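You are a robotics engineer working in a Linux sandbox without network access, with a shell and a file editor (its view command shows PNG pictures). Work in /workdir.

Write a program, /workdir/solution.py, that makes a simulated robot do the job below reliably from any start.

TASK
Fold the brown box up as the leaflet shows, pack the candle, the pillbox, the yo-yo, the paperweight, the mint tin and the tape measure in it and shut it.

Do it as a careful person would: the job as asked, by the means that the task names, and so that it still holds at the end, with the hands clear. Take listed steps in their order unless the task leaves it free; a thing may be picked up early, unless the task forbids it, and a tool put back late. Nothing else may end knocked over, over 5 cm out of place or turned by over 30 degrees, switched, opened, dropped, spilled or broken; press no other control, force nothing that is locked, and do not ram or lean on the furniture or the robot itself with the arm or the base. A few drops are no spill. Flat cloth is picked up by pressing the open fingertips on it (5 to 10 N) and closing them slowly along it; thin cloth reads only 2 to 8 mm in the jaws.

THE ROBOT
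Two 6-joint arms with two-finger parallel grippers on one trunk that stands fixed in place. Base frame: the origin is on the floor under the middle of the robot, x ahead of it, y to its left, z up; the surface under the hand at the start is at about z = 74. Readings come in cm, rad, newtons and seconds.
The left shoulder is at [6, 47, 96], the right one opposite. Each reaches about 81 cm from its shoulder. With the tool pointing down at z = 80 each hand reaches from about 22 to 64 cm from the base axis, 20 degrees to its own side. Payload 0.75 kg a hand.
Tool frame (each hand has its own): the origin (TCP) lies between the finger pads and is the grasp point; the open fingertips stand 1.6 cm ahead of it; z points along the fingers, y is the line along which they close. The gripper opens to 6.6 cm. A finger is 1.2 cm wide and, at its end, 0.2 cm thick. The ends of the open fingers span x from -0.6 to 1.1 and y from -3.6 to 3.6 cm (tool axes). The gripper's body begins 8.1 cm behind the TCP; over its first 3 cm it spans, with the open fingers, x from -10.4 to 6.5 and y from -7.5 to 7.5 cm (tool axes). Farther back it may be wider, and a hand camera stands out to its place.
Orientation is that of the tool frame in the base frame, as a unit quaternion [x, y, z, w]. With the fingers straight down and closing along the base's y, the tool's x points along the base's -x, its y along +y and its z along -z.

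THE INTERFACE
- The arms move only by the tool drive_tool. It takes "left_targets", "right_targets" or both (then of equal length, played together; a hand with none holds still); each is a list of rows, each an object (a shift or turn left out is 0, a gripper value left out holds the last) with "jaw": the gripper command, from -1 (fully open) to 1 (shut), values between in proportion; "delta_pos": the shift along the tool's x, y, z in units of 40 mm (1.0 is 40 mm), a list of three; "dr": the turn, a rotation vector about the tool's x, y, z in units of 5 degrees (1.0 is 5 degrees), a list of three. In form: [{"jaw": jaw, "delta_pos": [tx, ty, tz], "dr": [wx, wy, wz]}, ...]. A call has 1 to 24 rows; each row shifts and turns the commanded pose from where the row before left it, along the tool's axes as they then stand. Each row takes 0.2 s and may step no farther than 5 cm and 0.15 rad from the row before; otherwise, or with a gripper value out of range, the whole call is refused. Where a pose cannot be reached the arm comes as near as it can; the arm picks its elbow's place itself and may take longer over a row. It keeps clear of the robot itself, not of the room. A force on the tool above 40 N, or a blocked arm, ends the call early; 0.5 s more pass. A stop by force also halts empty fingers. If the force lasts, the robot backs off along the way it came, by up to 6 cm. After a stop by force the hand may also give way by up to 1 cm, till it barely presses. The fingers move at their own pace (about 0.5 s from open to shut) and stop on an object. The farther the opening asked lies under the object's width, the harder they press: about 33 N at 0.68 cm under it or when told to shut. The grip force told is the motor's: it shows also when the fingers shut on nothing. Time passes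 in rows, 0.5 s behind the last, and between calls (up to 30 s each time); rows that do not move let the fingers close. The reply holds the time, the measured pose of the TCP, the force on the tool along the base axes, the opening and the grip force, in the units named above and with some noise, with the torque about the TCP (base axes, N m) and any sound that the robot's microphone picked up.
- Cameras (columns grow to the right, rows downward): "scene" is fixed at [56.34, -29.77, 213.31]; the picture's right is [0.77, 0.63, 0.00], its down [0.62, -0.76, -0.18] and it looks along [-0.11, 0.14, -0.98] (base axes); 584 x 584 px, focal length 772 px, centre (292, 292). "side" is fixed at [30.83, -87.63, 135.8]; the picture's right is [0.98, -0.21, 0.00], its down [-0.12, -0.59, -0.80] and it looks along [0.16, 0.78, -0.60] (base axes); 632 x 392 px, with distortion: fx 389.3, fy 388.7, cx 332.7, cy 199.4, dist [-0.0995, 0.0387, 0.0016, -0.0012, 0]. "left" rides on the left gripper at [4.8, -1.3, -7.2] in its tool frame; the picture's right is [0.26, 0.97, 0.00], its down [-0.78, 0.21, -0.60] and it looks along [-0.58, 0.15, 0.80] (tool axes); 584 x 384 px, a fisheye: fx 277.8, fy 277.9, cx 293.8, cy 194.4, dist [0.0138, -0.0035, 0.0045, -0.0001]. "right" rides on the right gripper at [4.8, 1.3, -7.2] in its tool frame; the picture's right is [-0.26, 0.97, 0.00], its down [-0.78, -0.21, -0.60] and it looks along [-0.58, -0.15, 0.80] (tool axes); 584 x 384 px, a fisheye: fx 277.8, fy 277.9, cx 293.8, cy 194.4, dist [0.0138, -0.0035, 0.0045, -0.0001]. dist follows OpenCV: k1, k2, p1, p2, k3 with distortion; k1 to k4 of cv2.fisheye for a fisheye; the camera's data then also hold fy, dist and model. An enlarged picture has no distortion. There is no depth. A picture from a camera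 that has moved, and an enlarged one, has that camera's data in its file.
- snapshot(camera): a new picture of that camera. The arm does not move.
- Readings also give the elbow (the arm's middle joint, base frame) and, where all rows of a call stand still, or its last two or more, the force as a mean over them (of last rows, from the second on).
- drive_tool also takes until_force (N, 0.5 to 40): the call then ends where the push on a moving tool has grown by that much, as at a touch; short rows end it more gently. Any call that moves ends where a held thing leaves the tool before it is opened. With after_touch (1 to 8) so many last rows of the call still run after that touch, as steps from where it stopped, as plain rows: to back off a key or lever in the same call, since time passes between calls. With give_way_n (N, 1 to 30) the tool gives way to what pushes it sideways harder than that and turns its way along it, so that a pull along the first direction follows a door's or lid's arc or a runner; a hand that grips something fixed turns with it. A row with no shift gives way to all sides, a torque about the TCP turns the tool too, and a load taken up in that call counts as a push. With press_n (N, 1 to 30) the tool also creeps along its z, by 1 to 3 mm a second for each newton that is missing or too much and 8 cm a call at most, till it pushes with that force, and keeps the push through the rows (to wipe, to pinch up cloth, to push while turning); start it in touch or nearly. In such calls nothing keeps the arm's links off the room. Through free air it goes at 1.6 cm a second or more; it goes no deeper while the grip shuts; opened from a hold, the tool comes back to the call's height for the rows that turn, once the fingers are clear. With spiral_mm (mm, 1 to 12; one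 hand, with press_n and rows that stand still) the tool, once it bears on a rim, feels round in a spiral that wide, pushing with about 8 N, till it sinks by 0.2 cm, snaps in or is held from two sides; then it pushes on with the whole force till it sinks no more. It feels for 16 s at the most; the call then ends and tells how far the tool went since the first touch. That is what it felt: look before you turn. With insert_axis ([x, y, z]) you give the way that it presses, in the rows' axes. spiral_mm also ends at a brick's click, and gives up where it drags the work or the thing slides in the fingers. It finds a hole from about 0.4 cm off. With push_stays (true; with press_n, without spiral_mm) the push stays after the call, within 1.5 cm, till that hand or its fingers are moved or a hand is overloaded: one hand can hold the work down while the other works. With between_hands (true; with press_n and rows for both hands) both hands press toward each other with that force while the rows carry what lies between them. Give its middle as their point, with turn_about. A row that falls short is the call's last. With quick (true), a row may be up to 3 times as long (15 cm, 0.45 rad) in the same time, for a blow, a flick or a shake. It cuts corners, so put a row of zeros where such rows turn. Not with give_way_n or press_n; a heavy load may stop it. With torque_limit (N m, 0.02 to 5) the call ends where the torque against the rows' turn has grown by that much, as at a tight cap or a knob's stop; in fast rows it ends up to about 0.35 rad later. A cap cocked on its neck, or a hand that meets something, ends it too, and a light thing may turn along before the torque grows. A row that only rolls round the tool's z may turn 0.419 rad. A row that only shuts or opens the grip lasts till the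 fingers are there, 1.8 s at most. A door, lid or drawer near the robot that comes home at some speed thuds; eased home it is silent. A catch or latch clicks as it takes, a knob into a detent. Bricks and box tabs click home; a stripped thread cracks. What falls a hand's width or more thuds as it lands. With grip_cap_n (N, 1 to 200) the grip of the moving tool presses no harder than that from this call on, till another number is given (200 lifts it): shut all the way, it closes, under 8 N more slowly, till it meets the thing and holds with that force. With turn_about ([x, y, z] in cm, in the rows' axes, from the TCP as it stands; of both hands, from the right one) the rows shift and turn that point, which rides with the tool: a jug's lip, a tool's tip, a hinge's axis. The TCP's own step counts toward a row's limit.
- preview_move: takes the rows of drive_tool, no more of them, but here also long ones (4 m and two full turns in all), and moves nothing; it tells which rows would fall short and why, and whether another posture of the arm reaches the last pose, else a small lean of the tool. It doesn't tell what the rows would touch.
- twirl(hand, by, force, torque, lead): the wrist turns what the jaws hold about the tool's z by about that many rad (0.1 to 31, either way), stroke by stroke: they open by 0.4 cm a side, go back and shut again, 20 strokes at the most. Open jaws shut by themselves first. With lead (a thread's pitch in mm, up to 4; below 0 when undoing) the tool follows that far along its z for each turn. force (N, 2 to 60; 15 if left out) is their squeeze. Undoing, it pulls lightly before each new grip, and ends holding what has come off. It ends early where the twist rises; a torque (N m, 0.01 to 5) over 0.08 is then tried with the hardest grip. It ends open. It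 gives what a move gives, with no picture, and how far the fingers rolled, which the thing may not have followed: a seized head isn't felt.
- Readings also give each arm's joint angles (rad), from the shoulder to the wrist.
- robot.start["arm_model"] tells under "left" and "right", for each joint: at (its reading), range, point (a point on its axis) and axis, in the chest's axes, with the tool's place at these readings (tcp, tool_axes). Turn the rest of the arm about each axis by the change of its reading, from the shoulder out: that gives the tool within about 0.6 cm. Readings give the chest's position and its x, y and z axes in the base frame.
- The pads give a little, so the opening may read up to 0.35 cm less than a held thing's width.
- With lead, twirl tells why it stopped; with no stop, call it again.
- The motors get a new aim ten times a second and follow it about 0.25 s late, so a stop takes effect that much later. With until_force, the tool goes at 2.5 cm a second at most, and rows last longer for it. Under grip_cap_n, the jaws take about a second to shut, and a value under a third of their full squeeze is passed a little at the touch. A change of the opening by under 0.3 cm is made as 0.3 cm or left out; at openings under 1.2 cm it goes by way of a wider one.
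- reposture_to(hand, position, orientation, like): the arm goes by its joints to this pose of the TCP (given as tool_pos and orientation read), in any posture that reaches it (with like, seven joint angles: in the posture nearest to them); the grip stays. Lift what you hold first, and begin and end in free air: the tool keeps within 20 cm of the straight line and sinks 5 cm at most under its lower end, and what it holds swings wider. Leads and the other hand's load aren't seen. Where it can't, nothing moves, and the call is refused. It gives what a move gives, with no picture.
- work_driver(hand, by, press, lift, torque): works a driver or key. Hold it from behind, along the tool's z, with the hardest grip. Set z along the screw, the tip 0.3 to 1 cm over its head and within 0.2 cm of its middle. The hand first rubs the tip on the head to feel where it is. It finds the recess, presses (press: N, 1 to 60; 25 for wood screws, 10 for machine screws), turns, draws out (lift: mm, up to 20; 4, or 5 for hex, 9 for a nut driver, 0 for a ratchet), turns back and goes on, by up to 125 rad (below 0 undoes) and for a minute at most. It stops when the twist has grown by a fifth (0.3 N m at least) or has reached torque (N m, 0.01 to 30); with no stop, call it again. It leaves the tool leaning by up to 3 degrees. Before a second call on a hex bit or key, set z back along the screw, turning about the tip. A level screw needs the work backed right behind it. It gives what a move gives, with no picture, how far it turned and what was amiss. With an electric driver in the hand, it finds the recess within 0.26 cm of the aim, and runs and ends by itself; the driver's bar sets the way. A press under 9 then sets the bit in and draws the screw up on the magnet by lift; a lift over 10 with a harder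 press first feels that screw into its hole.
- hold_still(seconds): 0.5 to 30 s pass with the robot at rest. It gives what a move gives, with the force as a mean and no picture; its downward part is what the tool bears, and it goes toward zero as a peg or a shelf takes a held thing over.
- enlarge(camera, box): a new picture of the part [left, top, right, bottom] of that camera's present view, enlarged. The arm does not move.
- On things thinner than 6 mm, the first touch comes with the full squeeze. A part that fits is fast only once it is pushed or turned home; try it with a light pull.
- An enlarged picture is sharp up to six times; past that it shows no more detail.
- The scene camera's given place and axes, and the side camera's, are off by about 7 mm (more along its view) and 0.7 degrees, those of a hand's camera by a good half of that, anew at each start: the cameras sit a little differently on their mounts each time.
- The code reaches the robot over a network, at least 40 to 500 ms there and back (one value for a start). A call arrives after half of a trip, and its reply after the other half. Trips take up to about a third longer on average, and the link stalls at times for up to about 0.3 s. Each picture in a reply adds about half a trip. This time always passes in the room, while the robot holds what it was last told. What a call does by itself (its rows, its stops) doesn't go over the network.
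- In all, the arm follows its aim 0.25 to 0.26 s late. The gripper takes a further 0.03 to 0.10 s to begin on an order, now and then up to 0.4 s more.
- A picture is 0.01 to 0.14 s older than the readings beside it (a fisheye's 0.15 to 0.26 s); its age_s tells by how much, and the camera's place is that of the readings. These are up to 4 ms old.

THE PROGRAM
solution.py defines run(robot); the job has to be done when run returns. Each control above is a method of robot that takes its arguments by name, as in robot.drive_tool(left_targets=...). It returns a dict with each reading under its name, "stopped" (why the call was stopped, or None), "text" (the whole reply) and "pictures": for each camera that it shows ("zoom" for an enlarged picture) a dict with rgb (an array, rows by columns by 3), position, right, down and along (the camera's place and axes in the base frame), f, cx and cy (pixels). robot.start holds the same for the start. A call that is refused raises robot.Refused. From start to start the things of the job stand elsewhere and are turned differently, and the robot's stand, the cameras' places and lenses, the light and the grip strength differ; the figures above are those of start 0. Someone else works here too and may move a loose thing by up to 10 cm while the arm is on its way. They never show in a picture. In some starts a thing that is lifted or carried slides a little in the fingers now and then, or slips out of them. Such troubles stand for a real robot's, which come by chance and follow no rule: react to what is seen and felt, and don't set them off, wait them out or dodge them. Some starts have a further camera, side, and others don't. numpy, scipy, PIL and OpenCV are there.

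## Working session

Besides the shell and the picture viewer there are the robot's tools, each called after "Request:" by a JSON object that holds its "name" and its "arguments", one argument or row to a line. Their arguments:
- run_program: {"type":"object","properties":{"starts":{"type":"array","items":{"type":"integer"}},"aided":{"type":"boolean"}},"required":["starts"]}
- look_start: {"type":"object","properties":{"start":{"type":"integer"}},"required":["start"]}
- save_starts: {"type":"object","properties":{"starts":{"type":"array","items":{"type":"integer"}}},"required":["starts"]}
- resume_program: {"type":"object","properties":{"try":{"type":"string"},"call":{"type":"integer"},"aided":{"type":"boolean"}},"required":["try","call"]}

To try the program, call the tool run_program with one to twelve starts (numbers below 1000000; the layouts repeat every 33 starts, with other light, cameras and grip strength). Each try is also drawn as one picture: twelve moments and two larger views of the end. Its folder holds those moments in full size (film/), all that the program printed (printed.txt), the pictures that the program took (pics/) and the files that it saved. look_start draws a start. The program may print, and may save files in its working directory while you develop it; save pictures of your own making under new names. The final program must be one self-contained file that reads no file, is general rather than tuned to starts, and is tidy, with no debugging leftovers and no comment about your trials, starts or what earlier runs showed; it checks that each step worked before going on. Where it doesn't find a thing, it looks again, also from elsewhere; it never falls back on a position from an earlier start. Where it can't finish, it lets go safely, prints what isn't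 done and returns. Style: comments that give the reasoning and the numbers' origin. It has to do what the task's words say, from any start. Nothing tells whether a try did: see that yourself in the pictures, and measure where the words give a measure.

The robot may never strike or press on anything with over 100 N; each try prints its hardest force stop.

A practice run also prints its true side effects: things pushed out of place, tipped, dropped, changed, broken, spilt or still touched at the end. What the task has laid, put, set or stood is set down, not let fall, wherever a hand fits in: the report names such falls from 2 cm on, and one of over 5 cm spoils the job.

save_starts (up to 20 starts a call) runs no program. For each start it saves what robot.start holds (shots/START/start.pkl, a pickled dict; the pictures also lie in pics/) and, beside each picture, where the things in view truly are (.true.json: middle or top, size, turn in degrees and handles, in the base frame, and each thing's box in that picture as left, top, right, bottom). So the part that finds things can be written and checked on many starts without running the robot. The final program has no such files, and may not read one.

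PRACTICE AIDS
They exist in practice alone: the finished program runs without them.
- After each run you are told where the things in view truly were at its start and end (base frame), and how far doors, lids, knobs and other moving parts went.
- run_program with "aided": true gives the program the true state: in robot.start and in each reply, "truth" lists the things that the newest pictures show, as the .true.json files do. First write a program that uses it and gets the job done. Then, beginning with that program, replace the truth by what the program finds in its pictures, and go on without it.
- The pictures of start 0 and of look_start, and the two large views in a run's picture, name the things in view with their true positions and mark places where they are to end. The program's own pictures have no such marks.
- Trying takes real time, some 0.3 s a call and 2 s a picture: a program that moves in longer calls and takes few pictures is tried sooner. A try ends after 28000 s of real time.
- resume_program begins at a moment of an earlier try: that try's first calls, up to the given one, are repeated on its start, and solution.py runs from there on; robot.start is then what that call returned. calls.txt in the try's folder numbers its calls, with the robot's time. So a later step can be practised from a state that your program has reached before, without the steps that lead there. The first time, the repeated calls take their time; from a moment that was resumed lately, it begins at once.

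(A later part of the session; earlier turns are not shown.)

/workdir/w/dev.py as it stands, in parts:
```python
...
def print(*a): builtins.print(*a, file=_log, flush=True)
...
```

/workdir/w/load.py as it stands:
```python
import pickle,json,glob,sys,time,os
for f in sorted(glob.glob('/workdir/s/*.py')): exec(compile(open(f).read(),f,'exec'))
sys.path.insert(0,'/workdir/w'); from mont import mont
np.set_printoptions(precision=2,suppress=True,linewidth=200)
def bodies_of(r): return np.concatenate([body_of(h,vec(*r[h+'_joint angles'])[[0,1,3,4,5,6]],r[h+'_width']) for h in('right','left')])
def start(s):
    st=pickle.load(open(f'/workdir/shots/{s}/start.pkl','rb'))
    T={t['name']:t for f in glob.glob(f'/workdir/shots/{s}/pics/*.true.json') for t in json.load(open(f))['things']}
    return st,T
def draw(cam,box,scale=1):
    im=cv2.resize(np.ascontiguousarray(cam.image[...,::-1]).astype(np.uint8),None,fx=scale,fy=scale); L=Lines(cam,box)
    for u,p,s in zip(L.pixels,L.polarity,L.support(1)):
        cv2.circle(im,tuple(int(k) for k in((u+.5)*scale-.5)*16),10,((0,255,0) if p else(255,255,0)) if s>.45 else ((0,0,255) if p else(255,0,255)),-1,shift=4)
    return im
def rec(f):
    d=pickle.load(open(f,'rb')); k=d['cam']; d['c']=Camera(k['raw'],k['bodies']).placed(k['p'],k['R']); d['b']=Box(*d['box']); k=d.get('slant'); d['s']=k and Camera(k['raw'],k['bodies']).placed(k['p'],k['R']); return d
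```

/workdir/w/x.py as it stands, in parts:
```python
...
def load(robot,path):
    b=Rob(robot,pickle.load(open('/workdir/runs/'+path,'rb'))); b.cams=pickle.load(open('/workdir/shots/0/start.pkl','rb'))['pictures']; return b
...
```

```bash
cd /workdir; cat s/a_geo.py s/b_arms.py
```

```text
"""Fold a roll-end mailer box from its flat blank, pack six things in it and shut it.

Lengths are in cm, forces in N, angles in degrees unless they are joint angles or named as radians.

The job follows the leaflet: side walls, ears, front wall, inner wall into its slots, lid wings and tuck,
back wall; then the things go in and the lid is shut. Every step runs in a loop of look, check, act, so a
step that did not take, or a thing that was moved, is simply met again from what the pictures show.

Two facts shape all the folding. The creases are stiffer than the blank is heavy, so a flap only folds
while something holds the card beside its crease. And a crease springs back to about 0.55 of the angle it
was bent to, less 5 degrees, so a flap that has to stand upright is first bent nearly double.
"""
import contextlib
import copy
import re
from typing import NamedTuple, Optional

import cv2
import numpy as np
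from scipy.optimize import least_squares
from scipy.spatial import cKDTree
from scipy.spatial.transform import Rotation

# ------------------------------------------------------------------------------------------------ geometry

X, Y, UP = np.eye(3)
TABLE = 74.0        # height of the table top in the base frame
PLATFORM = 18.0     # the robot's own platform reaches out to this x, just above the table's level
TIP = 1.75          # from the TCP to where the fingertips bear on a surface
WIDE = 6.6          # the gripper's full opening


def vec(*values):
    return np.array(values, float)


def unit(v):
    return v / np.linalg.norm(v, axis=-1, keepdims=True)


def sin(degrees):
    return np.sin(np.radians(degrees))


def cos(degrees):
    return np.cos(np.radians(degrees))


def spin(rotation_vector):
    return Rotation.from_rotvec(rotation_vector).as_matrix()


def rotation_vector(matrix):
    return Rotation.from_matrix(matrix).as_rotvec()


def turn(axis, degrees):
    """Rotation matrix, or a stack of them for an array of angles."""
    return spin(np.multiply.outer(np.radians(degrees), axis))


class Pose(NamedTuple):
    """Place and axes of the tool, with the opening to ask for there (None keeps the last)."""
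    p: np.ndarray
    R: np.ndarray
    opening: Optional[float] = None

    def shifted(self, by):
        return self._replace(p=self.p + by)

    def turned(self, rotation, about):
        return self._replace(p=about + rotation @ (self.p - about), R=rotation @ self.R)

    def pitched(self, degrees, about):
        """Leant about the closing line, which leaves the pads' planes as they are."""
        return self.turned(turn(self.R[:, 1], degrees), about)

    def opened(self, opening):
        return self._replace(opening=opening)

    @property
    def tips(self):
        """The point midway between the fingertips."""
        return self.p + self.R[:, 2] * TIP


def hand_at(tips, along, across, opening=None):
    """The pose whose fingers point `along`, close along `across` and end either side of `tips`."""
    return Pose(tips - along * TIP, np.c_[np.cross(across, along), across, along], opening)


def straddle(tip, out, roll, width, sign, opening=None):
    """One fingertip on `tip`, the other `width` away in the direction `out` raised by `roll`.

    `sign` picks between the two hand orientations that do this."""
    across = out * cos(roll) + UP * sin(roll)
    return hand_at(tip + across * width / 2, out * sin(roll) - UP * cos(roll), sign * across, opening)


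def straddle_outer(tip, out, roll, width, sign, opening=None):
    """As `straddle`, but `tip` is the place of the outer fingertip."""
    return straddle(tip - (out * cos(roll) + UP * sin(roll)) * width, out, roll, width, sign, opening)


# ----------------------------------------------------------------------------------------------- arm model
# Link lengths and joint ranges are those of robot.start["arm_model"]; the arms mirror each other.

SIDE = {"right": 1, "left": -1}
UPPER_ARM, FOREARM, HAND = vec(6, 0, 30), 30.0, 19.97
JOINT_RANGE = np.array([[-3.05, 3.05], [-1.81, 1.22], [0.04, 3.1], [-3.05, 3.05], [-1.83, 2.19],
                        [-3.05, 3.05]])
# Radians that each joint yields per N m; the drives are soft enough to press by aiming past a surface.
SOFTNESS = vec(6, 2.5, 2.5, 10, 14, 40) / 1000
# Radians that each joint hangs below its aim when the upper arm, the forearm or the hand stands out level.
DROOP = np.array([[0, 0, 0], [12.7, 12.3, 1.75], [0, 4.8, 0.7], [0, 0, 4.6], [0, 0, 4.6], [0, 0, 0]]) / 1000
# Radians by which friction leaves each joint short of its aim; the shoulder's share grows with its load.
DEAD_BAND, DEAD_BAND_PER_SAG = vec(2.2, 3, 6.5, 1.9, 3.4, 2.6) / 1000, vec(0, 0.54, 0, 0, 0, 0)
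# Points on the hand's outline in tool axes: fingers, finger rail, hand camera and the larger camera housing.
HAND_OUTLINE = np.array([(x, s * y, z) for s in (1, -1) for x, y, z in (
    (0.3, 3.5, 1.6), (0, 4.8, -1.4), (0, 5.4, -2.8), (0, 6, -4.4), (2.5, 7.5, -7.3), (-2.5, 7.5, -7.3),
    (6.2, 2, -6.6), (-10.7, 2.5, -9))])


def shoulder(hand):
    return vec(6, -47 * SIDE[hand], 96)


def linkage(hand, q):
    """Tool place and axes at these joint angles, with a point on each joint's axis and its direction."""
    mirror = SIDE[hand]
    p, R, points, axes = shoulder(hand), np.eye(3), [], []
    links = (0 * UP, UPPER_ARM, FOREARM * UP, 0 * UP, 0 * UP, HAND * UP)
    for angle, axis, link in zip(q, (mirror * UP, Y, Y, mirror * UP, Y, mirror * UP), links):
        points.append(p)
        axes.append(R @ axis)
        R = R @ spin(axis * angle)
        p = p + R @ link
    return p, R, np.array(points), np.array(axes)


def forward(hand, q):
    return Pose(*linkage(hand, q)[:2])


def inverse(hand, p, R):
    """Elbow-up joint angles for one pose or for arrays of poses; NaN where the arm is too short."""
    wrist = p - R[..., 2] * HAND - shoulder(hand)
    out = np.hypot(wrist[..., 0], wrist[..., 1])
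    upper, kink = np.linalg.norm(UPPER_ARM), np.arctan2(UPPER_ARM[0], UPPER_ARM[2])
    with np.errstate(invalid="ignore"):
        elbow = np.arccos((out ** 2 + wrist[..., 2] ** 2 - upper ** 2 - FOREARM ** 2) / (2 * upper * FOREARM))
    heading = np.arctan2(wrist[..., 1], wrist[..., 0])
    lift = np.arctan2(out, wrist[..., 2]) - np.arctan2(FOREARM * np.sin(elbow), upper + FOREARM * np.cos(elbow))
    ch, sh, cp, sp = np.cos(heading), np.sin(heading), np.cos(lift + elbow), np.sin(lift + elbow)
    forearm = np.stack([np.stack([ch * cp, sh * cp, -sp], -1), np.stack([-sh, ch, 0 * ch], -1),
                        np.stack([ch * sp, sh * sp, cp], -1)], -2)
    M, mirror = forearm @ R, SIDE[hand]
    return np.stack([mirror * heading, lift - kink, elbow + kink, mirror * np.arctan2(M[..., 1, 2], M[..., 0, 2]),
                     np.arccos(np.clip(M[..., 2, 2], -1, 1)),
                     mirror * np.arctan2(M[..., 2, 1], -M[..., 2, 0])], -1)


def body_of(hand, q, opening=WIDE):
    """Balls, as rows of centre and radius, that cover the arm and its hand."""
    p, R, points, _ = linkage(hand, q)
    links = [(*(a + (b - a) * k), 6.0) for a, b in ((points[1], points[2]), (points[2], points[4]))
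             for k in np.linspace(0, 1, 7)]
    fingers = [(0.3, s * (opening / 2 + 0.27 * k), TIP - k, 0.9 + 0.3 * k) for s in (1, -1)
               for k in (0, 1, 2.2, 3.6, 5.2)]
    balls = np.array(fingers + [(0, 5, -9, 4), (0, -5, -9, 4), (0, 0, -13, 7), (-7.5, 0, -12, 5), (5, 0, -8, 2.5)])
    return np.r_[links, np.c_[p + balls[:, :3] @ R.T, balls[:, 3]]]


def hidden_by(balls, eye, points):
    """Which of the points the balls hide from the eye."""
    centres, radii = balls[:, :3] - eye, balls[:, 3]
    squares = (centres ** 2).sum(1)
    along = unit(points - eye) @ centres.T
    return ((along > 0) & (squares - along ** 2 < radii ** 2) & (squares > (radii + 2) ** 2)).any(-1)


def gap_between(balls, others):
    return (np.linalg.norm(balls[:, None, :3] - others[:, :3], axis=-1) - balls[:, None, 3] - others[:, 3]).min()


def outline_of(p, R):
    return p[..., None, :] + HAND_OUTLINE @ np.swapaxes(R, -1, -2)


def ease(hand, p, R):
    """How much room, roughly in cm, the arm has to spare at these poses; below 0 it cannot work there.

    It keeps off the stretched elbow, the straight wrist, the joints' ends (the shoulder needs some travel
    left to press with) and the robot's platform, which the robot refuses to come near."""
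    q = inverse(hand, p, R)
    stretch = 60.0 - np.linalg.norm(p - R[..., 2] * HAND - shoulder(hand), axis=-1)
    body = outline_of(p, R)
    platform = (body[..., 0] - PLATFORM - np.where(body[..., 2] < 86, 1.3, -2)).min(-1)
    joints = np.minimum.reduce([(1.15 - q[..., 1]) * 25, (q[..., 4] - 0.27) * 12, (2.1 - q[..., 4]) * 12,
                                (2.9 - abs(q[..., 3])) * 12, (2.95 - abs(q[..., 5])) * 12])
    return np.fmin(np.minimum(stretch, platform), joints)


def wrist_ease(q):
    """As `ease`, for the ways between poses: the wrist would have to spin round where it comes straight, and
    it cannot roll past a half turn."""
    bend = q[..., 4] * np.exp(1j * q[..., 3])
    way = np.roll(bend, -1, -1) - bend
    way[..., -1] = 0
    share = np.clip(-(bend * way.conj()).real / (abs(way) ** 2 + 1e-9), 0, 1)
    rolls_past = (abs(np.diff(q[..., 5])) > np.pi).any(-1)
    return np.where(rolls_past, -3, (abs(bend + share * way).min(-1) - 0.27) * 12)


def reaches(hand, poses, spare=0.0):
    return ease(hand, np.array([k.p for k in poses]), np.array([k.R for k in poses])).min() >= spare


def eased(hand, pose, about=None, spare=0.0):
    """The pose leant toward the shoulder, about the fingertips, just as far as it takes to reach it."""
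    axis = unit(np.cross(pose.p - shoulder(hand), UP))
    leant = [pose.turned(turn(axis, k), pose.tips if about is None else about) for k in range(45)]
    room = ease(hand, np.array([k.p for k in leant]), np.array([k.R for k in leant]))
    return leant[np.argmax(np.minimum(room, spare))]


def sag_of(hand, q):
    """How far the arm's own weight turns each joint from its aim."""
    _, R, points, axes = linkage(hand, q)
    return np.cross(axes, DROOP @ unit(np.array([points[2] - points[1], points[4] - points[2], R[:, 2]]))) @ -UP


# -------------------------------------------------------------------------------------------------- motion

class Snag(Exception):
    """A move ended early; the step backs off, looks and tries again."""


class Unfinished(Exception):
    """A step cannot be done."""


class Rig:
    """The robot, its newest readings and its two arms."""

    def __init__(self, robot):
        self.robot, self.reply, self.clicks = robot, robot.start, 0
        self.right, self.left = Arm(self, "right"), Arm(self, "left")
        self.arms = (self.right, self.left)

    def call(self, control, **arguments):
        self.reply = {**self.reply, **getattr(self.robot, control)(**arguments)}      # pictures come without readings
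        for line in re.findall(r"heard:.*", self.reply["text"]):
            self.clicks += line.count("click")
        return self.reply

    def picture(self, camera, room, part=None):
        if part is None:
            picture = self.call("snapshot", camera=camera)["pictures"][camera]
        else:
            picture = self.call("enlarge", camera=camera, box=[int(k) for k in part])["pictures"]["zoom"]
        return Camera(picture, self.bodies(), room)

    def bodies(self):
        return np.concatenate([arm.body() for arm in self.arms])


class Arm:
    """Moves a hand to true poses: it allows for the joints' zero errors, their friction and the wanted push."""

    def __init__(self, rig, hand):
        self.rig, self.hand = rig, hand
        self.zero = np.zeros(6)         # true joint angles less their readings
        self.mount = np.zeros(6)        # error of the hand camera's given place and axes
        self.way = np.zeros(6)          # side of its dead band that each joint stands on, -1 to 1
        self.trim = np.zeros(3)         # shift of the aim that the last goal turned out to need
        self.push = np.zeros(3)         # force to exert, base axes
        self.opening, self.cap, self.cap_sent = WIDE, 200, 200
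        self.sent = self.command()      # the commanded pose, from which rows count
        self.goal, self.aimed = self.pose(), self.joints()
        self.in_step = True             # whether `sent` is known to be what the robot holds
        self.loaded = False             # whether it carries a thing

    def read(self, name):
        return self.rig.reply[f"{self.hand}_{name}"]

    def reading(self):
        return Pose(vec(*self.read("tool_pos")), Rotation.from_quat(self.read("orientation")).as_matrix())

    def joints(self):
        return vec(*self.read("joint angles"))[[0, 1, 3, 4, 5, 6]]      # the third reading is no real joint

    def pose(self):
        """The true pose; the tool reading adds the digits that the rounded joint readings lack."""
        q = self.joints()
        return forward(self.hand, q + self.zero).shifted(self.reading().p - forward(self.hand, q).p)

    def command(self):
        """The commanded pose, as the readings betray it: the hand hangs below it, 0.13 cm less for each newton."""
        here = self.reading()
        q = inverse(self.hand, here.p, here.R)
        return forward(self.hand, q - sag_of(self.hand, q)).shifted(-0.13 * self.read("ft_force")[2] * UP)

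    def body(self):
        return body_of(self.hand, self.joints() + self.zero, self.read("width"))

    def is_up(self):
        return self.pose().tips[2] > TABLE + 8

    def sweep(self, pose):
        """Balls that cover the arm on its way to `pose`."""
        return np.concatenate([body_of(self.hand, q) for q in np.linspace(self.joints(), self.solve(pose), 5)])

    def solve(self, pose):
        q = inverse(self.hand, pose.p, pose.R)
        if np.isnan(q).any():
            raise Snag(f"a pose is out of the {self.hand} arm's reach")
        return q

    def aim(self, pose):
        """The pose to command so that the hand comes to `pose` and pushes as asked."""
        q = self.solve(pose.shifted(self.trim))
        self.way = np.clip(self.way + (q - self.aimed) / 0.0012, -1, 1)
        p, _, points, axes = linkage(self.hand, q)
        give = SOFTNESS * (np.cross(axes, p - points) @ self.push) / 100
        # While pressing, the shoulder's dead band must stay taken up toward the push, or the push is lost.
        self.way[1] = np.clip(self.way[1] + give[1] / 0.003, -1, 1)
        sag = sag_of(self.hand, q)
        friction = (DEAD_BAND + DEAD_BAND_PER_SAG * abs(sag)) * self.way
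        self.goal, self.aimed = pose.opened(None), q
        return forward(self.hand, np.clip(q - self.zero - sag + friction + give, *(JOINT_RANGE + (0.01, -0.01)).T))

    def stations_to(self, pose, last, quick):
        """The commanded poses, a row apart, that lead from the command `last` to `pose`."""
        aim = self.aim(pose)
        if pose.opening is not None:
            self.opening = pose.opening
        shift, twist = aim.p - last.p, rotation_vector(last.R.T @ aim.R)
        count = int(max(np.linalg.norm(shift) / 4.8, np.linalg.norm(twist) / 0.148) / (3 if quick else 1)) + 1
        return [Pose(last.p + shift * k, last.R @ spin(twist * k), self.opening)
                for k in np.arange(1, count + 1) / count]

    def follow(self, poses, quick=False):
        """Pass through the poses, about one to a row."""
        poses, broken_off = list(poses), None
        for pose in poses:
            self.solve(pose.shifted(self.trim))
        while poses:
            stations, owners = [], []
            while poses and len(stations) < 20:
                more = self.stations_to(poses[0], stations[-1] if stations else self.sent, quick)
                stations += more
                owners += [poses.pop(0)] * len(more)
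            for first in range(0, len(stations), 24):
                row = self.send(stations[first:first + 24], quick)
                if row is not None:
                    # A pose gets only one more try: a flap that barely touches the pads can stop every call.
                    poses = [pose for pose in owners[first + row:] if pose is not broken_off] + poses
                    broken_off, self.aimed = owners[first + row], self.joints() + self.zero
                    break

    def send(self, stations, quick):
        """Drive through the stations. Returns the one to go on from if a harmless stop broke the call off."""
        rows = [{"jaw": float(np.clip(1 - 2 * b.opening / WIDE, -1, 1)), "delta_pos": list((b.p - a.p) @ a.R / 4),
                 "dr": list(np.degrees(rotation_vector(a.R.T @ b.R)) / 5)}
                for a, b in zip([self.sent] + stations, stations)]
        options = {"quick": True} if quick else {}
        if self.cap != self.cap_sent:
            options["grip_cap_n"] = self.cap_sent = self.cap
        reply = self.rig.call("drive_tool", **{f"{self.hand}_targets": rows}, **options)
        short = re.search(r"out of reach.*", reply["text"])       # a row that falls short is the call's last
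        trouble = reply["stopped"] or (short and short[0])
        where = re.search(r"row (\d+)", trouble or "")
        row = min(int(where[1]) if where else len(rows), len(rows)) - 1
        self.sent = stations[row]
        if not trouble:
            return None
        self.opening = self.sent.opening
        if not reply["stopped"]:
            self.in_step = False
            raise Snag(f"the {self.hand} hand fell short")
        # Any stop sets the command of both hands to where they stand, and so ends their pushes.
        for arm in self.rig.arms:
            arm.sent = arm.command()
        if "left the tool" in trouble and not self.loaded:
            # A flap that slides out of a pinch is part of folding it.
            for arm in self.rig.arms:
                if arm is not self and arm.push.any():
                    arm.stay()
            return row
        for arm in self.rig.arms:
            arm.stand()
        raise Snag(re.split(r"[;(]", trouble.split(": ", 1)[-1])[0].strip())

    def stand(self):
        """Take the present pose as the goal."""
        self.goal, self.aimed = self.pose(), self.joints() + self.zero
        self.push, self.trim = np.zeros(3), np.zeros(3)

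    def straight(self, *stops, step=3.0, start=None):
        """Poses on straight lines through the stops."""
        poses, last = [], start or self.goal
        for stop in stops:
            shift, twist = stop.p - last.p, rotation_vector(last.R.T @ stop.R)
            count = int(max(np.linalg.norm(shift) / step, np.linalg.norm(twist) / min(0.11, step / 20))) + 1
            poses += [Pose(last.p + shift * k, last.R @ spin(twist * k), stop.opening)
                      for k in np.arange(1, count + 1) / count]
            last = stop
        return poses

    def line(self, *stops, step=3.0):
        self.follow(self.straight(*stops, step=step))

    def travel(self, pose, height=9.0):
        """Go up till the fingertips are `height` over the table, across by the joints, and down to `pose`."""
        def lifted(k):
            return eased(self.hand, k.shifted(UP * max(0.0, TABLE + height - k.tips[2])), spare=-0.25)

        start, end = lifted(self.goal), lifted(pose)
        self.trim = self.trim / 2
        a, b = self.solve(start), self.solve(end)
        count = int(max(abs(b - a)[:3].sum() / 0.1, abs(b - a)[3:].max() / 0.3)) + 1
        across = [forward(self.hand, a + (b - a) * k / count).opened(pose.opening) for k in range(1, count + 1)]
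        # Quick rows cut corners unless a still row stands in each; the last lets the arm come to rest.
        rise = self.straight(start) + [start] if np.linalg.norm(start.p - self.goal.p) > 0.3 else []
        drop = [end] + self.straight(pose, start=end) if np.linalg.norm(end.p - pose.p) > 0.3 else []
        self.follow(rise + across + drop + [pose], quick=True)

    def stay(self, rows=1):
        self.follow([self.goal] * rows)

    def settle(self, within=0.1, tries=3):
        """Close the gap that friction leaves between goal and pose."""
        for _ in range(tries):
            gap = self.goal.p - self.pose().p
            if np.linalg.norm(gap) <= within:
                return
            self.trim = np.clip(self.trim + 0.8 * gap, -0.7, 0.7)       # a larger gap is a contact, not friction
            self.stay()

    def bear(self, reading):
        """Press down till the force reads so much; about 10 N of that is the shoulder's friction."""
        self.push = -UP * max(reading - 14, 4)
        self.stay(2)
        for _ in range(4):
            if self.pose().p[2] < self.goal.p[2] - 0.9:
                raise Snag("the fingertips found nothing to press on")
            missing = reading - self.read("ft_force")[2]
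            if missing < 2.5:
                return
            self.push = self.push - UP * min(missing, 13) * 0.9
            self.stay(2)

    def ease_off(self):
        """Press less where the force nears the 40 N at which the robot stops."""
        excess = np.linalg.norm(self.read("ft_force")) - 29
        self.push = self.push * np.clip(1 - excess / max(np.linalg.norm(self.push), 1), 0.6, 1)

    def unload(self, rise=0.0):
        """End the push before the hand moves on, or it would drag the card along."""
        if self.push.any() or rise:
            self.push = np.zeros(3)
            self.follow([self.goal.shifted(rise * UP)] * 2)

    def grip(self, opening, cap=200):
        self.opening, self.cap = opening, cap
        self.stay(2)
        return self.read("width")

    def back_off(self):
        """Let go and draw the fingers out along their own length, from wherever a move ended."""
        self.stand()
        here, self.cap = self.pose(), 200
        if here.tips[2] < TABLE + 14:
            # Opening a rolled hand jabs its lower fingertip downward, where it can stick in the card.
            up = here.shifted((0.3 + abs(here.R[2, 1])) * UP)
            up, out = up.opened(min(self.read("width") + 1.5, WIDE)), up.shifted(-3 * here.R[:, 2])
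            out, clear = (eased(self.hand, out.shifted(k * UP)) for k in (0, 7))
            for stops in ([up.opened(None)] * 2, [up] * 2, [out], [clear]):
                with contextlib.suppress(Snag):     # each part of the way out is worth trying
                    self.line(*stops)
        self.regain_step()

    def regain_step(self):
        """A row that fell short leaves the command unknown; a move by the joints sets it to the reading."""
        if not self.in_step:
            here = self.reading()
            with contextlib.suppress(self.rig.robot.Refused):       # as it is close to the other hand
                self.rig.call("reposture_to", hand=self.hand, position=list(here.p + UP),
                              orientation=list(Rotation.from_matrix(here.R).as_quat()), like=self.read("joint angles"))
                self.in_step = True
            self.sent = self.command()
            self.stand()
```

```bash
cd /workdir; ls runs | tail -14; ls runs/132_start267; sed -n 1,60p runs/132_start267/out.txt | cut -c1-220; cat w/t70.py | head -80
```

```text
131_start36
131_start69
132_start225
132_start226
132_start227
132_start228
132_start229
132_start230
132_start231
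132_start232
132_start233
132_start234
132_start243
132_start267
calls.txt
d001_look.pkl
d002_look.pkl
d003_look.pkl
d004_look.pkl
d005_look.pkl
d006_look.pkl
d007_look.pkl
d008_look.pkl
d009_look.pkl
d010_look.pkl
d011_look.pkl
d012_look.pkl
d013_look.pkl
d014_look.pkl
d015_look.pkl
d016_look.pkl
d017_look.pkl
d018_look.pkl
d019_look.pkl
d020_look.pkl
d021_look.pkl
d022_look.pkl
d023_look.pkl
d024_look.pkl
d025_look.pkl
d026_look.pkl
d027_look.pkl
d028_look.pkl
d029_look.pkl
d030_look.pkl
d031_look.pkl
d032_look.pkl
d033_look.pkl
d034_look.pkl
d035_look.pkl
d036_look.pkl
d037_look.pkl
d038_things.pkl
d039_hand.pkl
d040_look.pkl
d041_things.pkl
d042_hand.pkl
d043_look.pkl
d044_things.pkl
d045_hand.pkl
d046_look.pkl
d047_things.pkl
d048_hand.pkl
d049_look.pkl
d050_things.pkl
d051_hand.pkl
d052_look.pkl
d053_things.pkl
d054_hand.pkl
d055_look.pkl
d056_things.pkl
d057_hand.pkl
d058_look.pkl
d059_things.pkl
d060_hand.pkl
d061_look.pkl
d062_things.pkl
d063_hand.pkl
d064_look.pkl
d065_things.pkl
d066_hand.pkl
d067_look.pkl
d068_things.pkl
d069_look.pkl
d070_look.pkl
d071_look.pkl
d072_look.pkl
d073_look.pkl
film
film.png
out.txt
pics
printed.txt
solution.py
state_1008.pkl
state_1030.pkl
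state_1054.pkl
state_1079.pkl
state_1082.pkl
state_1131.pkl
state_141.pkl
state_266.pkl
state_34.pkl
state_348.pkl
state_372.pkl
state_393.pkl
state_414.pkl
state_438.pkl
state_475.pkl
state_509.pkl
state_563.pkl
state_665.pkl
state_733.pkl
state_777.pkl
state_820.pkl
state_843.pkl
state_867.pkl
state_889.pkl
state_913.pkl
state_936.pkl
state_961.pkl
state_984.pkl
trace.txt
survey 2 board 546 [44. -3.] hidden 0  t 11.7
cal right 6 [-0.    0.01  0.02 -3.2   0.67  1.06] [0.01 0.26 0.12] t 36.9
  look 34 t44 [ 27.2 -35.3] -54 
STEP 34 sliding the board aside
survey 1 board 540 [43. -2.] hidden 0  t 44.1
  board side [[26.8, -7.0], [41.2, -19.4]] goal [[38.0, 5.7], [52.5, -6.6]] False
  look 57 t79 [ 27.2 -35.3] -54 
survey 1 board 548 [54. 10.] hidden 0  t 79.0
  board side [[37.6, 5.8], [52.2, -6.8]] goal [[38.0, 5.7], [52.5, -6.6]] True
  carry to [ 34. -19.] -53.72372391979172
  look 74 t105 [ 33.7 -19.6] -51 
cal right 7 [-0.02  0.29 -0.15 -3.22  0.68  1.16] [0.01 0.26 0.12] t 131.2
cal left 14 [-0.65 -0.31 -0.41  1.92  1.89 -1.65] [-0.43 -0.59  0.54] t 169.7
  look 141 t179 [ 33.4 -19.2] -50 
STEP 141 folding the far side
  look 162 t212 [ 34.  -20.3] -52 fs0
   STOP 181 row 2 (right hand): the force on the tool passed its limit 
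Stopped (the force on the tool passed its limit at 40 N); looking again.
  look 190 t252 [ 34.2 -20.4] -52 fs8
   STOP 205 row 2 (right hand): the held thing left the tool; the comma
  look 211 t287 [ 33.4 -19.4] -52 fs30
   STOP 227 row 4 (right hand): the force on the tool passed its limit 
Stopped (the force on the tool passed its limit at 40 N); looking again.
  look 236 t322 [ 32.2 -18.4] -51 fs75
  carry to [ 35. -19.] -52.0
  look 245 t339 [ 35.2 -18.9] -52 
  look 266 t367 [ 33.  -16.7] -51 fs80
STEP 266 folding the near side
  carry to [ 41. -24.] -52.0
  look 276 t387 [ 41.2 -24. ] -53 
   STOP 297 row 2 (right hand): the held thing left the tool; the comma
  look 303 t431 [ 41.3 -24.2] -52 ns12
  look 327 t470 [ 42.3 -25.9] -54 ns76
  look 348 t502 [ 44.3 -29.1] -56 ns81
STEP 348 turning the near front ear in
  look 372 t537 [ 44.1 -28.7] -55 ns78 nfe62
STEP 372 turning the near back ear in
  look 393 t568 [ 44.  -28.3] -56 ns74 nbe60
STEP 393 turning the far back ear in
   way r (4, 24, 1) 2.5
  look 414 t601 [ 44.3 -28.7] -54 fs66 fbe69 nfe59
STEP 414 turning the far front ear in
   way r (0, 24, -1) 2.9
  look 438 t640 [ 44.6 -28.8] -54 fs76 ffe63
STEP 438 folding the wall top
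  carry to [ 43. -32.] -52.0
  look 450 t663 [ 43.3 -31.9] -53 
   way r (1, 10, 45) 1.0
   STOP 469 row 3 (right hand): the held thing left the tool; the comma
  look 475 t708 [ 42.6 -32.5] -52 T15
STEP 475 raising the front wall
  carry to [ 35. -19.] -4.0
  look 487 t735 [ 34.9 -18.9] -4 
   way l (-40, 0) 2.5
  look 509 t779 [ 35.  -18.9] -4 F36 T26 fs71 ffe66 ns69 nfe64
STEP 509 rolling the inner wall into its slots
  carry to [ 36. -12.] 32.0
  look 522 t811 [ 35.9 -11.7] 31 T20 fs80 ffe74
   STOP 539 row 1 (left hand): the held thing left the tool; the comman
   way l (0, 1) 2.0
import sys
args=sys.argv[1:]; sys.argv=sys.argv[:1]
src=open('/workdir/w/mock.py').read().split("if __name__=='__main__'")[0]; exec(src)
n=int(args[0])
for d in map(float,args[1:]):
    st,T=start(n); r=Robot(st); j=Mock(r); j.T=T; r.cmd={a.hand:a.sent[:2] for a in j.rig.arms}; j.log=[]
    way=vec(cos(50),sin(50))
    for k in KINDS: T[k.name]['centre']=list(vec(*T[k.name]['centre'])+np.r_[way*d,0])
    def map_room(s=j):
        Job.map_room(s); R=s.room; xy=R.grid.xy
        old=R.off_board<2; R.height[old]=0
        c=vec(42.9,-2.05)+way*d; u=(xy-c)@way; v=(xy-c)@vec(-way[1],way[0]); board=(abs(u)<14)&(abs(v)<9.5)
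        R.off_board=R.grid.distance_to(board); R.height=np.maximum(R.height,np.select([R.off_board < -1.8, board], [THING_TOP, BOARD_TOP], 0.0))
        R.clear = np.array([R.grid.distance_to(R.height > max(level - 0.6, 0)) for level in R.LEVELS])
        cv2.imwrite('/workdir/w/o.png',cv2.resize((np.clip(R.height/10,0,1)*200+40*(R.support(xy)>0)).astype(np.uint8).T[::-1,::-1],None,fx=2,fy=2,interpolation=0))
    j.map_room=map_room
    j.run()
    print(d,f't{r.t:.0f} n{r.n}',' '.join(j.log),'| BAD',' '.join(f'{k}:{a:.1f}/{b:.1f}' for k,(a,b) in r.worst.items() if a<-.8 or b<0 and k[:4]!='Pack'),'| GAP',' '.join(f'{k}:{g:.1f}' for k,g in r.gaps.items() if g<0))
```

```bash
cd /workdir; cat w/dev.py | head -150; head -5 runs/132_start267/trace.txt; grep -n "leaflet" -r runs/132_start267/*.txt | cut -c1-300 | head
```

```text
# =============================================================== DEV
import pickle, builtins, traceback, time, os
np.set_printoptions(precision=2, suppress=True, linewidth=200)
_log = open('out.txt', 'w')
def print(*a): builtins.print(*a, file=_log, flush=True)
def tname(h): return 'brown box ' + h.replace('far', 'left').replace('near', 'right').replace('wing', 'lid wing').replace('tuck', 'lid flap')
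def short(h): return {'front wall': 'F', 'wall top': 'T', 'inner wall': 'I', 'back wall': 'B', 'lid': 'L', 'tuck': 'K'}.get(h) or ''.join(w[0] for w in h.split())
_call = Rig.call
def call(self, control, **k):
    r = _call(self, control, **k); self.n = getattr(self, 'n', 0) + 1
    if 'truth' in r:
        self.newest = {x['name'] for x in r['truth']}; self.truth = {**getattr(self, 'truth', {}), **{x['name']: x for x in r['truth']}}
    if control == 'drive_tool' and r.get('stopped'): print('   STOP', self.n, r['stopped'][11:70]); builtins.print('STOP', r['stopped'], file=_trace)
    if 'out of reach' in r['text']: print('   ', self.n, [l[:200] for l in r['text'].split('\n') if 'out of reach' in l])
    for l in re.findall(r'heard:.*', r['text']): print('   ', self.n, l[:80])
    return r
Rig.call = call
_trace = open('trace.txt', 'w'); JOB = []
def extra(arm, b, goal):
    T = getattr(arm.rig, 'truth', None); st = getattr(JOB[0], 'step', None)
    if not T or 'brown box' not in T: return []
    h = st.hinges[-1] if st and st.hinges else 'lid'
    return ['r', (np.degrees(rotation_vector(arm.pose().R @ goal.R.T)) @ b.R).round(1), 'box', b.local(vec(*T['brown box']['centre']))[:2].round(1), T['brown box'].get('tilt'), T.get(tname(h), {}).get('now')]
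_send = Arm.send
def send(self, rows, quick):
    goal = self.goal
    try: return _send(self, rows, quick)
    finally:
        b = JOB[0].box; builtins.print(self.rig.n, f'{self.rig.reply["time_s"]:.0f}', self.hand[0], len(rows), 'Q' * quick, b.local(goal.tips), 'e', (self.pose().tips - goal.tips) @ b.R, 'F', vec(*self.read('ft_force')).round(), f'p{np.linalg.norm(self.push):.0f} w{self.opening:.1f}/{self.read("width")} f{self.read("finger_force")}',
            *extra(self, b, goal), 'way', self.way.round().astype(int), 't', self.trim.round(1), file=_trace, flush=True)
Arm.send = send
_pic = Rig.picture
def picture(self, camera, room, part=None):
    c = _pic(self, camera, room, part); c.raw = dict(next(iter(self.reply['pictures'].values()))); c.name = camera; return c
Rig.picture = picture
def keep(c): return dict(raw=c.raw, p=c.p, R=c.R, bodies=c.bodies, name=c.name)
def plain(b): return (b.origin, b.yaw, dict(b.angles))
ARM = ('zero', 'mount', 'way', 'trim', 'aimed', 'push', 'opening', 'cap', 'cap_sent', 'in_step')
class Dev(Job):
    def __init__(self, robot):
        JOB.append(self); self.k = 0; self.tb = None; self.data = None
        if not RESUME:
            super().__init__(robot); self.whole.raw = robot.start['pictures']['scene']; self.whole.name = 'scene'; self.rig.n = 0
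            self.rig.truth = {x['name']: x for x in robot.start.get('truth', [])}; return
        s = pickle.load(open('/workdir/runs/' + RESUME, 'rb')); robot.start['pictures'] = {'scene': s['whole']['raw']}
        super().__init__(robot); cam = lambda d: Camera(d['raw'], d['bodies']).placed(d['p'], d['R'])
        self.whole = cam(s['whole']); self.whole.raw = s['whole']['raw']; self.whole.name = 'scene'
        self.box, self.blank = Box(*s['box']), Box(*s['blank']); self.tb = s['tb']; self.saved = s['overviews']
        self.overviews = [cam(d) for d in s['overviews']]; self.map_room()
        names = [k.name for k in self.steps]; self.steps = self.steps[[k[:7] if s['step'][:7] == 'packing' or FROM else k for k in names].index(FROM[:7] or (s['step'][:7] if s['step'][:7] == 'packing' else s['step'])):]
        self.rig.n, self.rig.truth, self.rig.clicks = s['n'], s['truth'], s['clicks']
        for h, a in self.arms.items():
            a.__dict__.update(s[h][0]); a.sent, a.goal = Pose(*s[h][1]), Pose(*s[h][2])
    def mark(self, step):
        s = dict(whole=keep(self.whole), box=plain(self.box), blank=plain(self.blank), tb=self.tb, step=step.name, n=self.rig.n, truth=self.rig.truth, clicks=self.rig.clicks,
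                 overviews=self.saved if RESUME else [keep(c) for c in self.overviews])
        for h, a in self.arms.items(): s[h] = ({k: getattr(a, k) for k in ARM}, tuple(a.sent), tuple(a.goal))
        pickle.dump(s, open(f'state_{self.rig.n}.pkl', 'wb'))
    def true_box(self):
        T = self.rig.truth; t = T['brown box']; b = Box((*t['centre'][:2], TABLE), t['yaw'] % 360 - 180, {h: T.get(tname(h), {}).get('now', 0) for h in HINGES})
        if tname('lid') in T:
            p = b.local(vec(*T[tname('lid')]['pivot'])); a = np.degrees(np.arctan2(p[2] - .15, -8.65 - p[1])); b.angles['back wall'] = a if a > 4 else 0
        return b
    def store(self, kind, c, **more):
        self.k += 1
        pickle.dump(dict(kind=kind, cam=keep(c), box=plain(self.box), truth=self.rig.truth, newest=getattr(self.rig, 'newest', None), n=self.rig.n, tb=self.tb, **more), open(f'd{self.k:03d}_{kind}.pkl', 'wb'))
    def scene(self, points=None):
        self.last = super().scene(points); return self.last
    def hand_view(self, arm):
        r = super().hand_view(arm); self.slant = r[0]; return r
    def look(self, hinges=(), earlier=None):
        before = plain(self.box)
        try: super().look(hinges, earlier)
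        finally: self.store('look', self.last, before=before, hinges=hinges, slant=keep(self.slant))
        A = self.box.angles; t = self.true_box() if self.rig.truth else None
        fr = lambda h: t and tname('lid' if h == 'back wall' else h) in self.rig.newest
        off = lambda h: fr(h) and abs(t.angles[h] - A[h]) > 3
        print(f'  look {self.rig.n} t{self.rig.reply["time_s"]:.0f}', self.box.origin[:2].round(1), round(self.box.yaw), *(['err', np.r_[self.box.origin[:2] - t.origin[:2], self.box.yaw - t.yaw].round(1)] if t and VERBOSE else []),
              ' '.join(f'{short(h)}{A[h]:.0f}' + (f'/{t.angles[h]:.0f}' if fr(h) else '') for h in HINGES if h in hinges or abs(A[h] - before[2][h]) > 3 or off(h)))
    def box_has_moved(self):
        b = self.box; m = super().box_has_moved()
        if m: print('   glance', self.rig.n, (self.box.origin - b.origin)[:2], self.box.yaw - b.yaw); self.store('glance', self.last)
        return m
    def find_things(self):
        self.mark(self.step); F = super().find_things(); self.store('things', self.last); T = self.rig.truth
        print('  things', ' '.join(f'{k.name[:4]}' + ('?' if k.name not in F else (str(self.box.local(F[k.name].foot)[:2].round(1)) if self.box.holds(F[k.name].foot) or VERBOSE > 1 else '') + (f' e{e:.1f}' if (e := np.linalg.norm(F[k.name].foot[:2] - T[k.name]['centre'][:2]) if k.name in T else 0) > .6 else '')) for k in KINDS))
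        return F
    def note(self, text):
        if text == 'none': return
        if text[:4] == 'lift': return print(text[4:])
        if not self.rig.truth: return
        c = self.rig.picture('scene', None, self.whole.frame_round(self.box.point(vec(0, 3, 5) + np.array([[-12, -10, 0], [12, 10, 0], [-12, 10, 0], [12, -10, 0]])))); t = self.true_box()
        print('    ', text, ' '.join(f'{short(h)}{t.angles[h]:.0f}' for h in HINGES if tname(h) in self.rig.newest or h == 'back wall'), self.box.local(t.origin)[:2].round(1), 'tilt', self.rig.truth['brown box'].get('tilt'),
              'err', (self.right.pose().p - self.right.goal.p).round(1), self.box.local(self.left.pose().tips).round(1))
    def calibrate(self, arm):
        super().calibrate(arm); print('cal', arm.hand, len(self.sightings), np.degrees(arm.zero), arm.mount[:3], 't', self.rig.reply['time_s'])
    def survey(self):
        super().survey(); r = self.room
        print('survey', len(self.overviews), 'board', round((r.off_board < 0).sum() * .16), r.grid.xy[r.off_board < 0].mean(0).round(), 'hidden', len(r.hidden), r.hidden.mean(0)[:2].round() if len(r.hidden) else '', 't', self.rig.reply['time_s'])
        if UNTIL == 'survey': self.mark(self.steps[0]); raise SystemExit
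    def prepare(self):
        if not RESUME: super().prepare()
        self.begun = True
    def way(self, need):
        w = super().way(need); e = place_of(self.room, self.box).ease(need.hand, need.ways[w])[0]
        if e < .4 or w != next(iter(need.ways)): print('   way', need.hand[0], w, round(e, 1))
        return w
    def work_through(self, step, later):
        self.mark(step); print('STEP', self.rig.n, step.name)
        if UNTIL and step.name.startswith(UNTIL): raise SystemExit
        self.snags = 0; self.step = step
        if RESUME and FROM[:8] == 'packing+' and isinstance(step, Pack): step.set_in = {k.name for k in KINDS[:int(FROM[8:] or 6)]}
        super().work_through(step, later)
    def attempt(self, work, hinges=()):
        def w():
            try: work()
            except Snag:
                self.snags = getattr(self, 'snags', 0) + 1
                if self.snags > (6 if isinstance(getattr(self, 'step', 0), Pack) else 2) and VERBOSE == 2: print(traceback.format_exc()[-500:]); raise SystemExit
                raise
        super().attempt(w, hinges)
_carry = Carry.run
def carry_run(self, job, place): print('  carry to', place.origin[:2], place.yaw); _carry(self, job, place)
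Carry.run = carry_run
_take = Pack.take
def take(self, job, thing, move):
    R = move.pick.R; print('  move', job.rig.n, thing.kind.name, move.hand, thing.foot[:2].round(1), '->', move.put.tips[:2].round(1), 'pitch', round(np.degrees(np.arccos(min(-R[2, 2], 1)))), 'packs' * move.packs)
    try: m = _take(self, job, thing, move)
    finally: job.store('hand', job.slant, thing=(thing.kind.name, thing.foot, thing.heading))
    print('     seen', (m.pick.p - move.pick.p)[:2], 'w', job.arms[move.hand].read('width')); return m
Pack.take = take
_slide = Pack.slide
def slide(job, a, b): print('  slide', job.rig.n, job.box.local(a.tips).round(1), job.box.local(b.tips).round(1)); _slide(job, a, b)
Pack.slide = staticmethod(slide)
def run(robot):
    try: Dev(robot).run()
    except SystemExit: pass
    except Exception: print(traceback.format_exc()[-900:])
def front_note(job, text, save=False):
    c = job.rig.picture('scene', None, job.whole.frame_round(job.box.point(np.array([[-10, 7, 2], [10, 10, 5.]])), 2)); T = job.rig.truth
    print('    ', text, ' '.join(f'{short(h)}{T[tname(h)]["now"]:.0f}' for h in HINGES if tname(h) in job.rig.newest), 'w', job.left.read('width'), job.left.read('finger_force'), 'tips', job.box.local(job.left.pose().tips), 'box', job.box.local(vec(*T['brown box']['centre'])))
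_through = RollFront.through
def through(self, job, rows, pitch, push, x=-2.0):
    _through(self, job, rows, pitch, push, x)
    if VERBOSE > 2 and job.rig.truth and rows: front_note(job, f'thru {rows[-1][0]:.1f},{rows[-1][1]:.1f}')
RollFront.through = through
_grip = Arm.grip
def grip(self, opening, cap=200):
1 4 r 16 Q [ 31.6 -11.6  18. ] e [-0.15 -0.11 -0.16] F [-0. -1.  4.] p0 w6.6/6.59 f0.1 way [-1  1  1  1 -1 -1] t [0. 0. 0.]
2 9 l 20 Q [-45.06 -29.69  22.07] e [ 0.02 -0.09 -0.2 ] F [10. -9.  0.] p0 w6.6/6.59 f0.1 way [-1 -1  1  1 -1 -1] t [0. 0. 0.]
3 12 l 11 Q [-52.57 -34.86  18.  ] e [-0.01 -0.08 -0.19] F [ 9. -6. -1.] p0 w6.6/6.59 f0.0 way [-1 -1  1  1 -1 -1] t [0. 0. 0.]
6 17 r 20 Q [ 0.71  0.8  17.26] e [-0.09 -0.04 -0.08] F [10.  3.  0.] p0 w6.6/6.59 f0.0 way [ 1 -1  1 -1 -1  1] t [0. 0. 0.]
7 19 r 6 Q [-5. -0. 17.] e [ 0.01 -0.1   0.02] F [8. 5. 1.] p0 w6.6/6.59 f0.1 way [ 1 -1  1 -1 -1  1] t [0. 0. 0.]
```

```bash
cd /workdir; ls runs/132_start267/pics | grep scene | grep png | head -30; ls runs/132_start267/pics | grep png | wc -l;  ls runs/132_start267/film; cat shots/3/pics/000_scene.true.json 2>/dev/null | python3 -c "
import json,sys
d=json.load(sys.stdin)
for x in (d if isinstance(d,list) else d.get('things',d)):
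    if 'leaflet' in x['name'] or 'board' in x['name']: print(x)
"; sed -n '/^18[0-9] /,/^280 /p' runs/132_start267/trace.txt | grep -E " r [0-9]+ Q" | cut -c1-140
```

```text
000_scene.png
005_scene.png
041_scene.png
069_scene.png
1198_scene.png
1200_scene.png
1210_scene.png
1212_scene.png
1234_scene.png
1236_scene.png
225
00_0s.png
01_69s.png
02_124s.png
03_248s.png
04_387s.png
05_687s.png
06_851s.png
07_1169s.png
08_1445s.png
09_1962s.png
10_1993s.png
11_2032s.png
188 252 r 16 Q [ 20.28 -17.36  18.  ] e [-0.22 -0.03 -0.18] F [ 9. -3. -3.] p0 w6.6/6.59 f0.1 way [-1 -1  1  1  1 -1] t [0. 0. 0.]
191 258 r 18 Q [11.81  0.    7.3 ] e [-0.11 -0.07 -0.39] F [ 1. -0.  5.] p0 w6.6/6.59 f0.0 way [ 1  1  1 -1 -1  1] t [0. 0. 0.]
208 286 r 20 Q [ 20.23 -17.26  18.  ] e [ 0.03 -0.    0.08] F [ 9. -3. -2.] p0 w6.6/6.56 f0.0 way [-1 -1  1  1  1 -1] t [0.1 0.  0.2]
209 287 r 1 Q [ 20.23 -17.26  18.  ] e [-0.13 -0.03  0.07] F [ 9. -2. -3.] p0 w6.6/6.56 f0.0 way [-1 -1  1  1  1 -1] t [0.1 0.  0.2]
212 293 r 18 Q [11.37  0.    7.3 ] e [-0.14 -0.17 -0.12] F [2. 0. 5.] p0 w6.6/6.56 f0.2 way [ 1  1  1 -1 -1  1] t [0.1 0.  0.1]
234 322 r 17 Q [ 21.66 -17.16  18.  ] e [ 0.01 -0.1   0.17] F [ 9. -4. -2.] p0 w6.6/6.59 f0.0 way [-1 -1  1  1  1 -1] t [0. 0. 0.]
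237 330 r 16 Q [10.8   0.    9.56] e [ 0.01 -0.1   0.06] F [-6. -4.  3.] p0 w3.0/3.01 f0.0 way [ 1  1 -1 -1 -1  1] t [0. 0. 0.]
243 339 r 15 Q [ 24.53 -14.09  18.  ] e [ 0.09 -0.17  0.08] F [12. -3. -3.] p0 w6.6/6.59 f0.2 way [-1 -1  1  1  1 -1] t [0. 0. 0.]
246 344 r 15 Q [ 9.36 -0.    8.46] e [-0.12 -0.19  0.05] F [1. 1. 5.] p0 w6.6/6.59 f0.0 way [ 1  1  1 -1 -1  1] t [0. 0. 0.]
264 367 r 17 Q [ 24.51 -14.25  18.  ] e [-0.04 -0.13 -0.06] F [ 7. -1. -5.] p0 w6.6/6.56 f0.1 way [-1 -1  1  1  1 -1] t [ 0.1  0.  -0. ]
267 374 r 12 Q [10.61  0.    9.61] e [ 0.09 -0.02 -0.01] F [-7. -5.  2.] p0 w3.0/2.94 f0.1 way [ 1  1 -1 -1 -1  1] t [ 0.1  0.  -0. ]
273 386 r 20 Q [ 18.82 -21.59  16.37] e [ 0.05 -0.04  0.05] F [ 9. -4. -4.] p0 w6.6/6.59 f0.0 way [-1 -1  1  1  1 -1] t [ 0.  0. -0.]
274 387 r 5 Q [ 18.14 -25.49  18.  ] e [-0.03 -0.03  0.13] F [ 8. -6. -3.] p0 w6.6/6.59 f0.1 way [-1 -1  1  1  1 -1] t [ 0.  0. -0.]
277 393 r 20 Q [-1.17 -2.79 10.67] e [-0.03 -0.08  0.15] F [-8. -4.  2.] p0 w6.6/6.59 f0.0 way [ 1  1 -1 -1 -1  1] t [ 0.  0. -0.]
278 395 r 8 Q [-11.84   0.     7.18] e [ 0.01 -0.1   0.15] F [1. 1. 4.] p0 w6.6/6.59 f0.1 way [ 1  1  1 -1 -1  1] t [ 0.  0. -0.]
```

```bash
cd /workdir; cat w/mock.py
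```

```text
exec(open('/workdir/w/load.py').read())
DEAD_BAND=DEAD_BAND*0; DEAD_BAND_PER_SAG=DEAD_BAND; SOFTNESS=SOFTNESS*0
class Robot:
    class Refused(Exception): pass
    def __init__(s,st):
        s.start=st; s.r=dict(st); s.t=0; s.n=0; s.worst={}; s.gaps={}; s.tag=''; s.room=None
    def drive_tool(s,quick=False,grip_cap_n=None,**k):
        (key,rows),=k.items(); h=key[:-8]; p,R=s.cmd[h]; assert 1<=len(rows)<=24
        for r in rows:
            d=vec(*r['delta_pos'])*4; w=np.radians(vec(*r['dr'])*5); m=3 if quick else 1; assert np.linalg.norm(d)<=5*m and np.linalg.norm(w)<=.15*m
            p=p+R@d; R=R@spin(w); e=ease(h,p,R); c=s.room.clearance(outline_of(p,R)).min() if s.room else 9
            o=s.worst.get(s.tag,(9,9)); s.worst[s.tag]=(min(o[0],e),min(o[1],c))
            oh='left' if h=='right' else 'right'; g=gap_between(body_of(h,inverse(h,p,R),(1-r['jaw'])*3.3),body_of(oh,inverse(oh,*s.cmd[oh]),s.r[oh+'_width'])); s.gaps[s.tag]=min(s.gaps.get(s.tag,9),g)
        s.cmd[h]=(p,R); q=inverse(h,p,R); q=q+sag_of(h,q); p,R=forward(h,q)[:2]; s.t+=.2*len(rows)+.8; s.n+=1
        s.r.update({h+'_tool_pos':p,h+'_orientation':Rotation.from_matrix(R).as_quat(),h+'_joint angles':np.insert(q,2,0),h+'_width':max((1-r['jaw'])*3.3,5.3*(s.tag[:4]=='Fold' and r['jaw']==1 and grip_cap_n!=20)),h+'_ft_force':[0,0,35],'stopped':None,'text':'','time_s':s.t}); return s.r
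    def hold_still(s,seconds): s.t+=seconds; return s.r
class Mock(Job):
    def note(s,t): pass
    def find_blank(s): pass
    def survey(s):
        t=s.T['brown box']; s.box=s.blank=Box((*t['centre'][:2],74),t['yaw']%360-180); s.overviews=[s.whole]; s.map_room(); s.rig.robot.room=s.room
    def calibrate(s,arm):
        ps=[eased(arm.hand,s.world(k),spare=1) for k in view_poses(arm.hand)]; ok=[p for p in ps if s.room.ease(arm.hand,p.p,p.R)>=0]; s.log.append(f'cal{len(ok)}'); s.rig.robot.tag='cal'
        for p in ok: s.travel(arm,p)
    def box_has_moved(s): return False
    def find_things(s):
        if not hasattr(s,'things'): s.things={k.name:Thing(k,vec(*s.T[k.name]['centre'][:2],74.9),s.T[k.name]['yaw']+90*(k.period==60)) for k in KINDS}
        s.things={n:(t._replace(foot=cell_of(s.box,t.kind),heading=s.box.yaw+90) if n in s.step.set_in else t) for n,t in s.things.items()}
        return dict(s.things)
    def way(s,need):
        w=super().way(need); e=place_of(s.room,s.box).ease(need.hand,need.ways[w])[0]
        if e<0: s.log.append(f'[{s.rig.robot.tag} {e:.1f}]')
        return w
    def work_through(s,step,later):
        s.step=step; s.rig.robot.tag=type(step).__name__[:6]+''.join(w[0] for w in step.name.split()[-3:]); super().work_through(step,later)
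    def look(s,hinges=(),earlier=None):
        s.clear_view(s.surround(1),s.right); A=s.box.angles; st=getattr(s,'step',None)
        if not hinges: return
        if isinstance(st,Fold): h=hinges[0]; A[h]=17 if A[h]<9 else 37 if A[h]<30 and st.bend_to>100 else st.wanted+6
        elif isinstance(st,Ear): A[hinges[1]]=65
        elif isinstance(st,RaiseFront): A.update({'front wall':41,'wall top':30})
        elif isinstance(st,RollFront): A.update(ROLLED); s.rig.clicks=2
        elif isinstance(st,BackEars): A.update({h:92 for h in hinges})
        elif isinstance(st,RaiseBack): A['back wall']=30
        elif isinstance(st,Shut): A.update({'back wall':90,'lid':90})
_c=Carry.run
def cr(self,job,place):
    job.log.append(f'{job.rig.robot.tag}>({place.origin[0]:.0f},{place.origin[1]:.0f},{place.yaw:.0f})'); t=job.rig.robot.tag; job.rig.robot.tag='carry'; _c(self,job,place); job.rig.robot.tag=t
Carry.run=cr
def take(self,job,thing,move):
    a=job.arms[move.hand]; job.travel(a,move.pick.shifted(4.8*UP)); a.line(move.pick); a.line(move.raised,move.over,move.put); a.line(move.put.shifted(5*UP))
    R=move.put.R@move.pick.R.T; foot=move.put.p+R@(thing.foot-move.pick.p); old=job.things[thing.kind.name]; job.things[thing.kind.name]=Thing(old.kind,foot,old.heading+np.degrees(rotation_vector(R)[2]))
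    job.log.append(f"{thing.kind.name[0]}{move.hand[0].upper()}{np.degrees(np.arccos(min(-move.pick.R[2,2],1))):.0f}"+('' if move.packs else f'({foot[0]:.0f},{foot[1]:.0f})'))
    if move.packs: self.set_in.add(thing.kind.name)
_pl=Transfer.plan
Pack.take=take; Pack.bring=lambda *a:None; Pack.tries=15
if __name__=='__main__':
  for n in map(int,sys.argv[1:]):
    st,T=start(n); r=Robot(st); j=Mock(r); j.T=T; r.cmd={a.hand:a.sent[:2] for a in j.rig.arms}; j.log=[]; t0=time.time(); j.run()
    print(n,f't{r.t:.0f} n{r.n} cpu{time.time()-t0:.0f}',' '.join(k for k in j.log if k!='cal8' and not re.match('[cpymt][LR]',k)),'maxpitch',max([int(re.match(r'..(\d+)',k)[1]) for k in j.log if re.match(r'[cpymt][LR]\d',k)],default=-1),'| BAD',' '.join(f'{k}:{a:.1f}/{b:.1f}' for k,(a,b) in r.worst.items() if a<-.8 or b<0 and k[:4]!='Pack'),'| GAP',' '.join(f'{k}:{g:.1f}' for k,g in r.gaps.items() if g<0))
```

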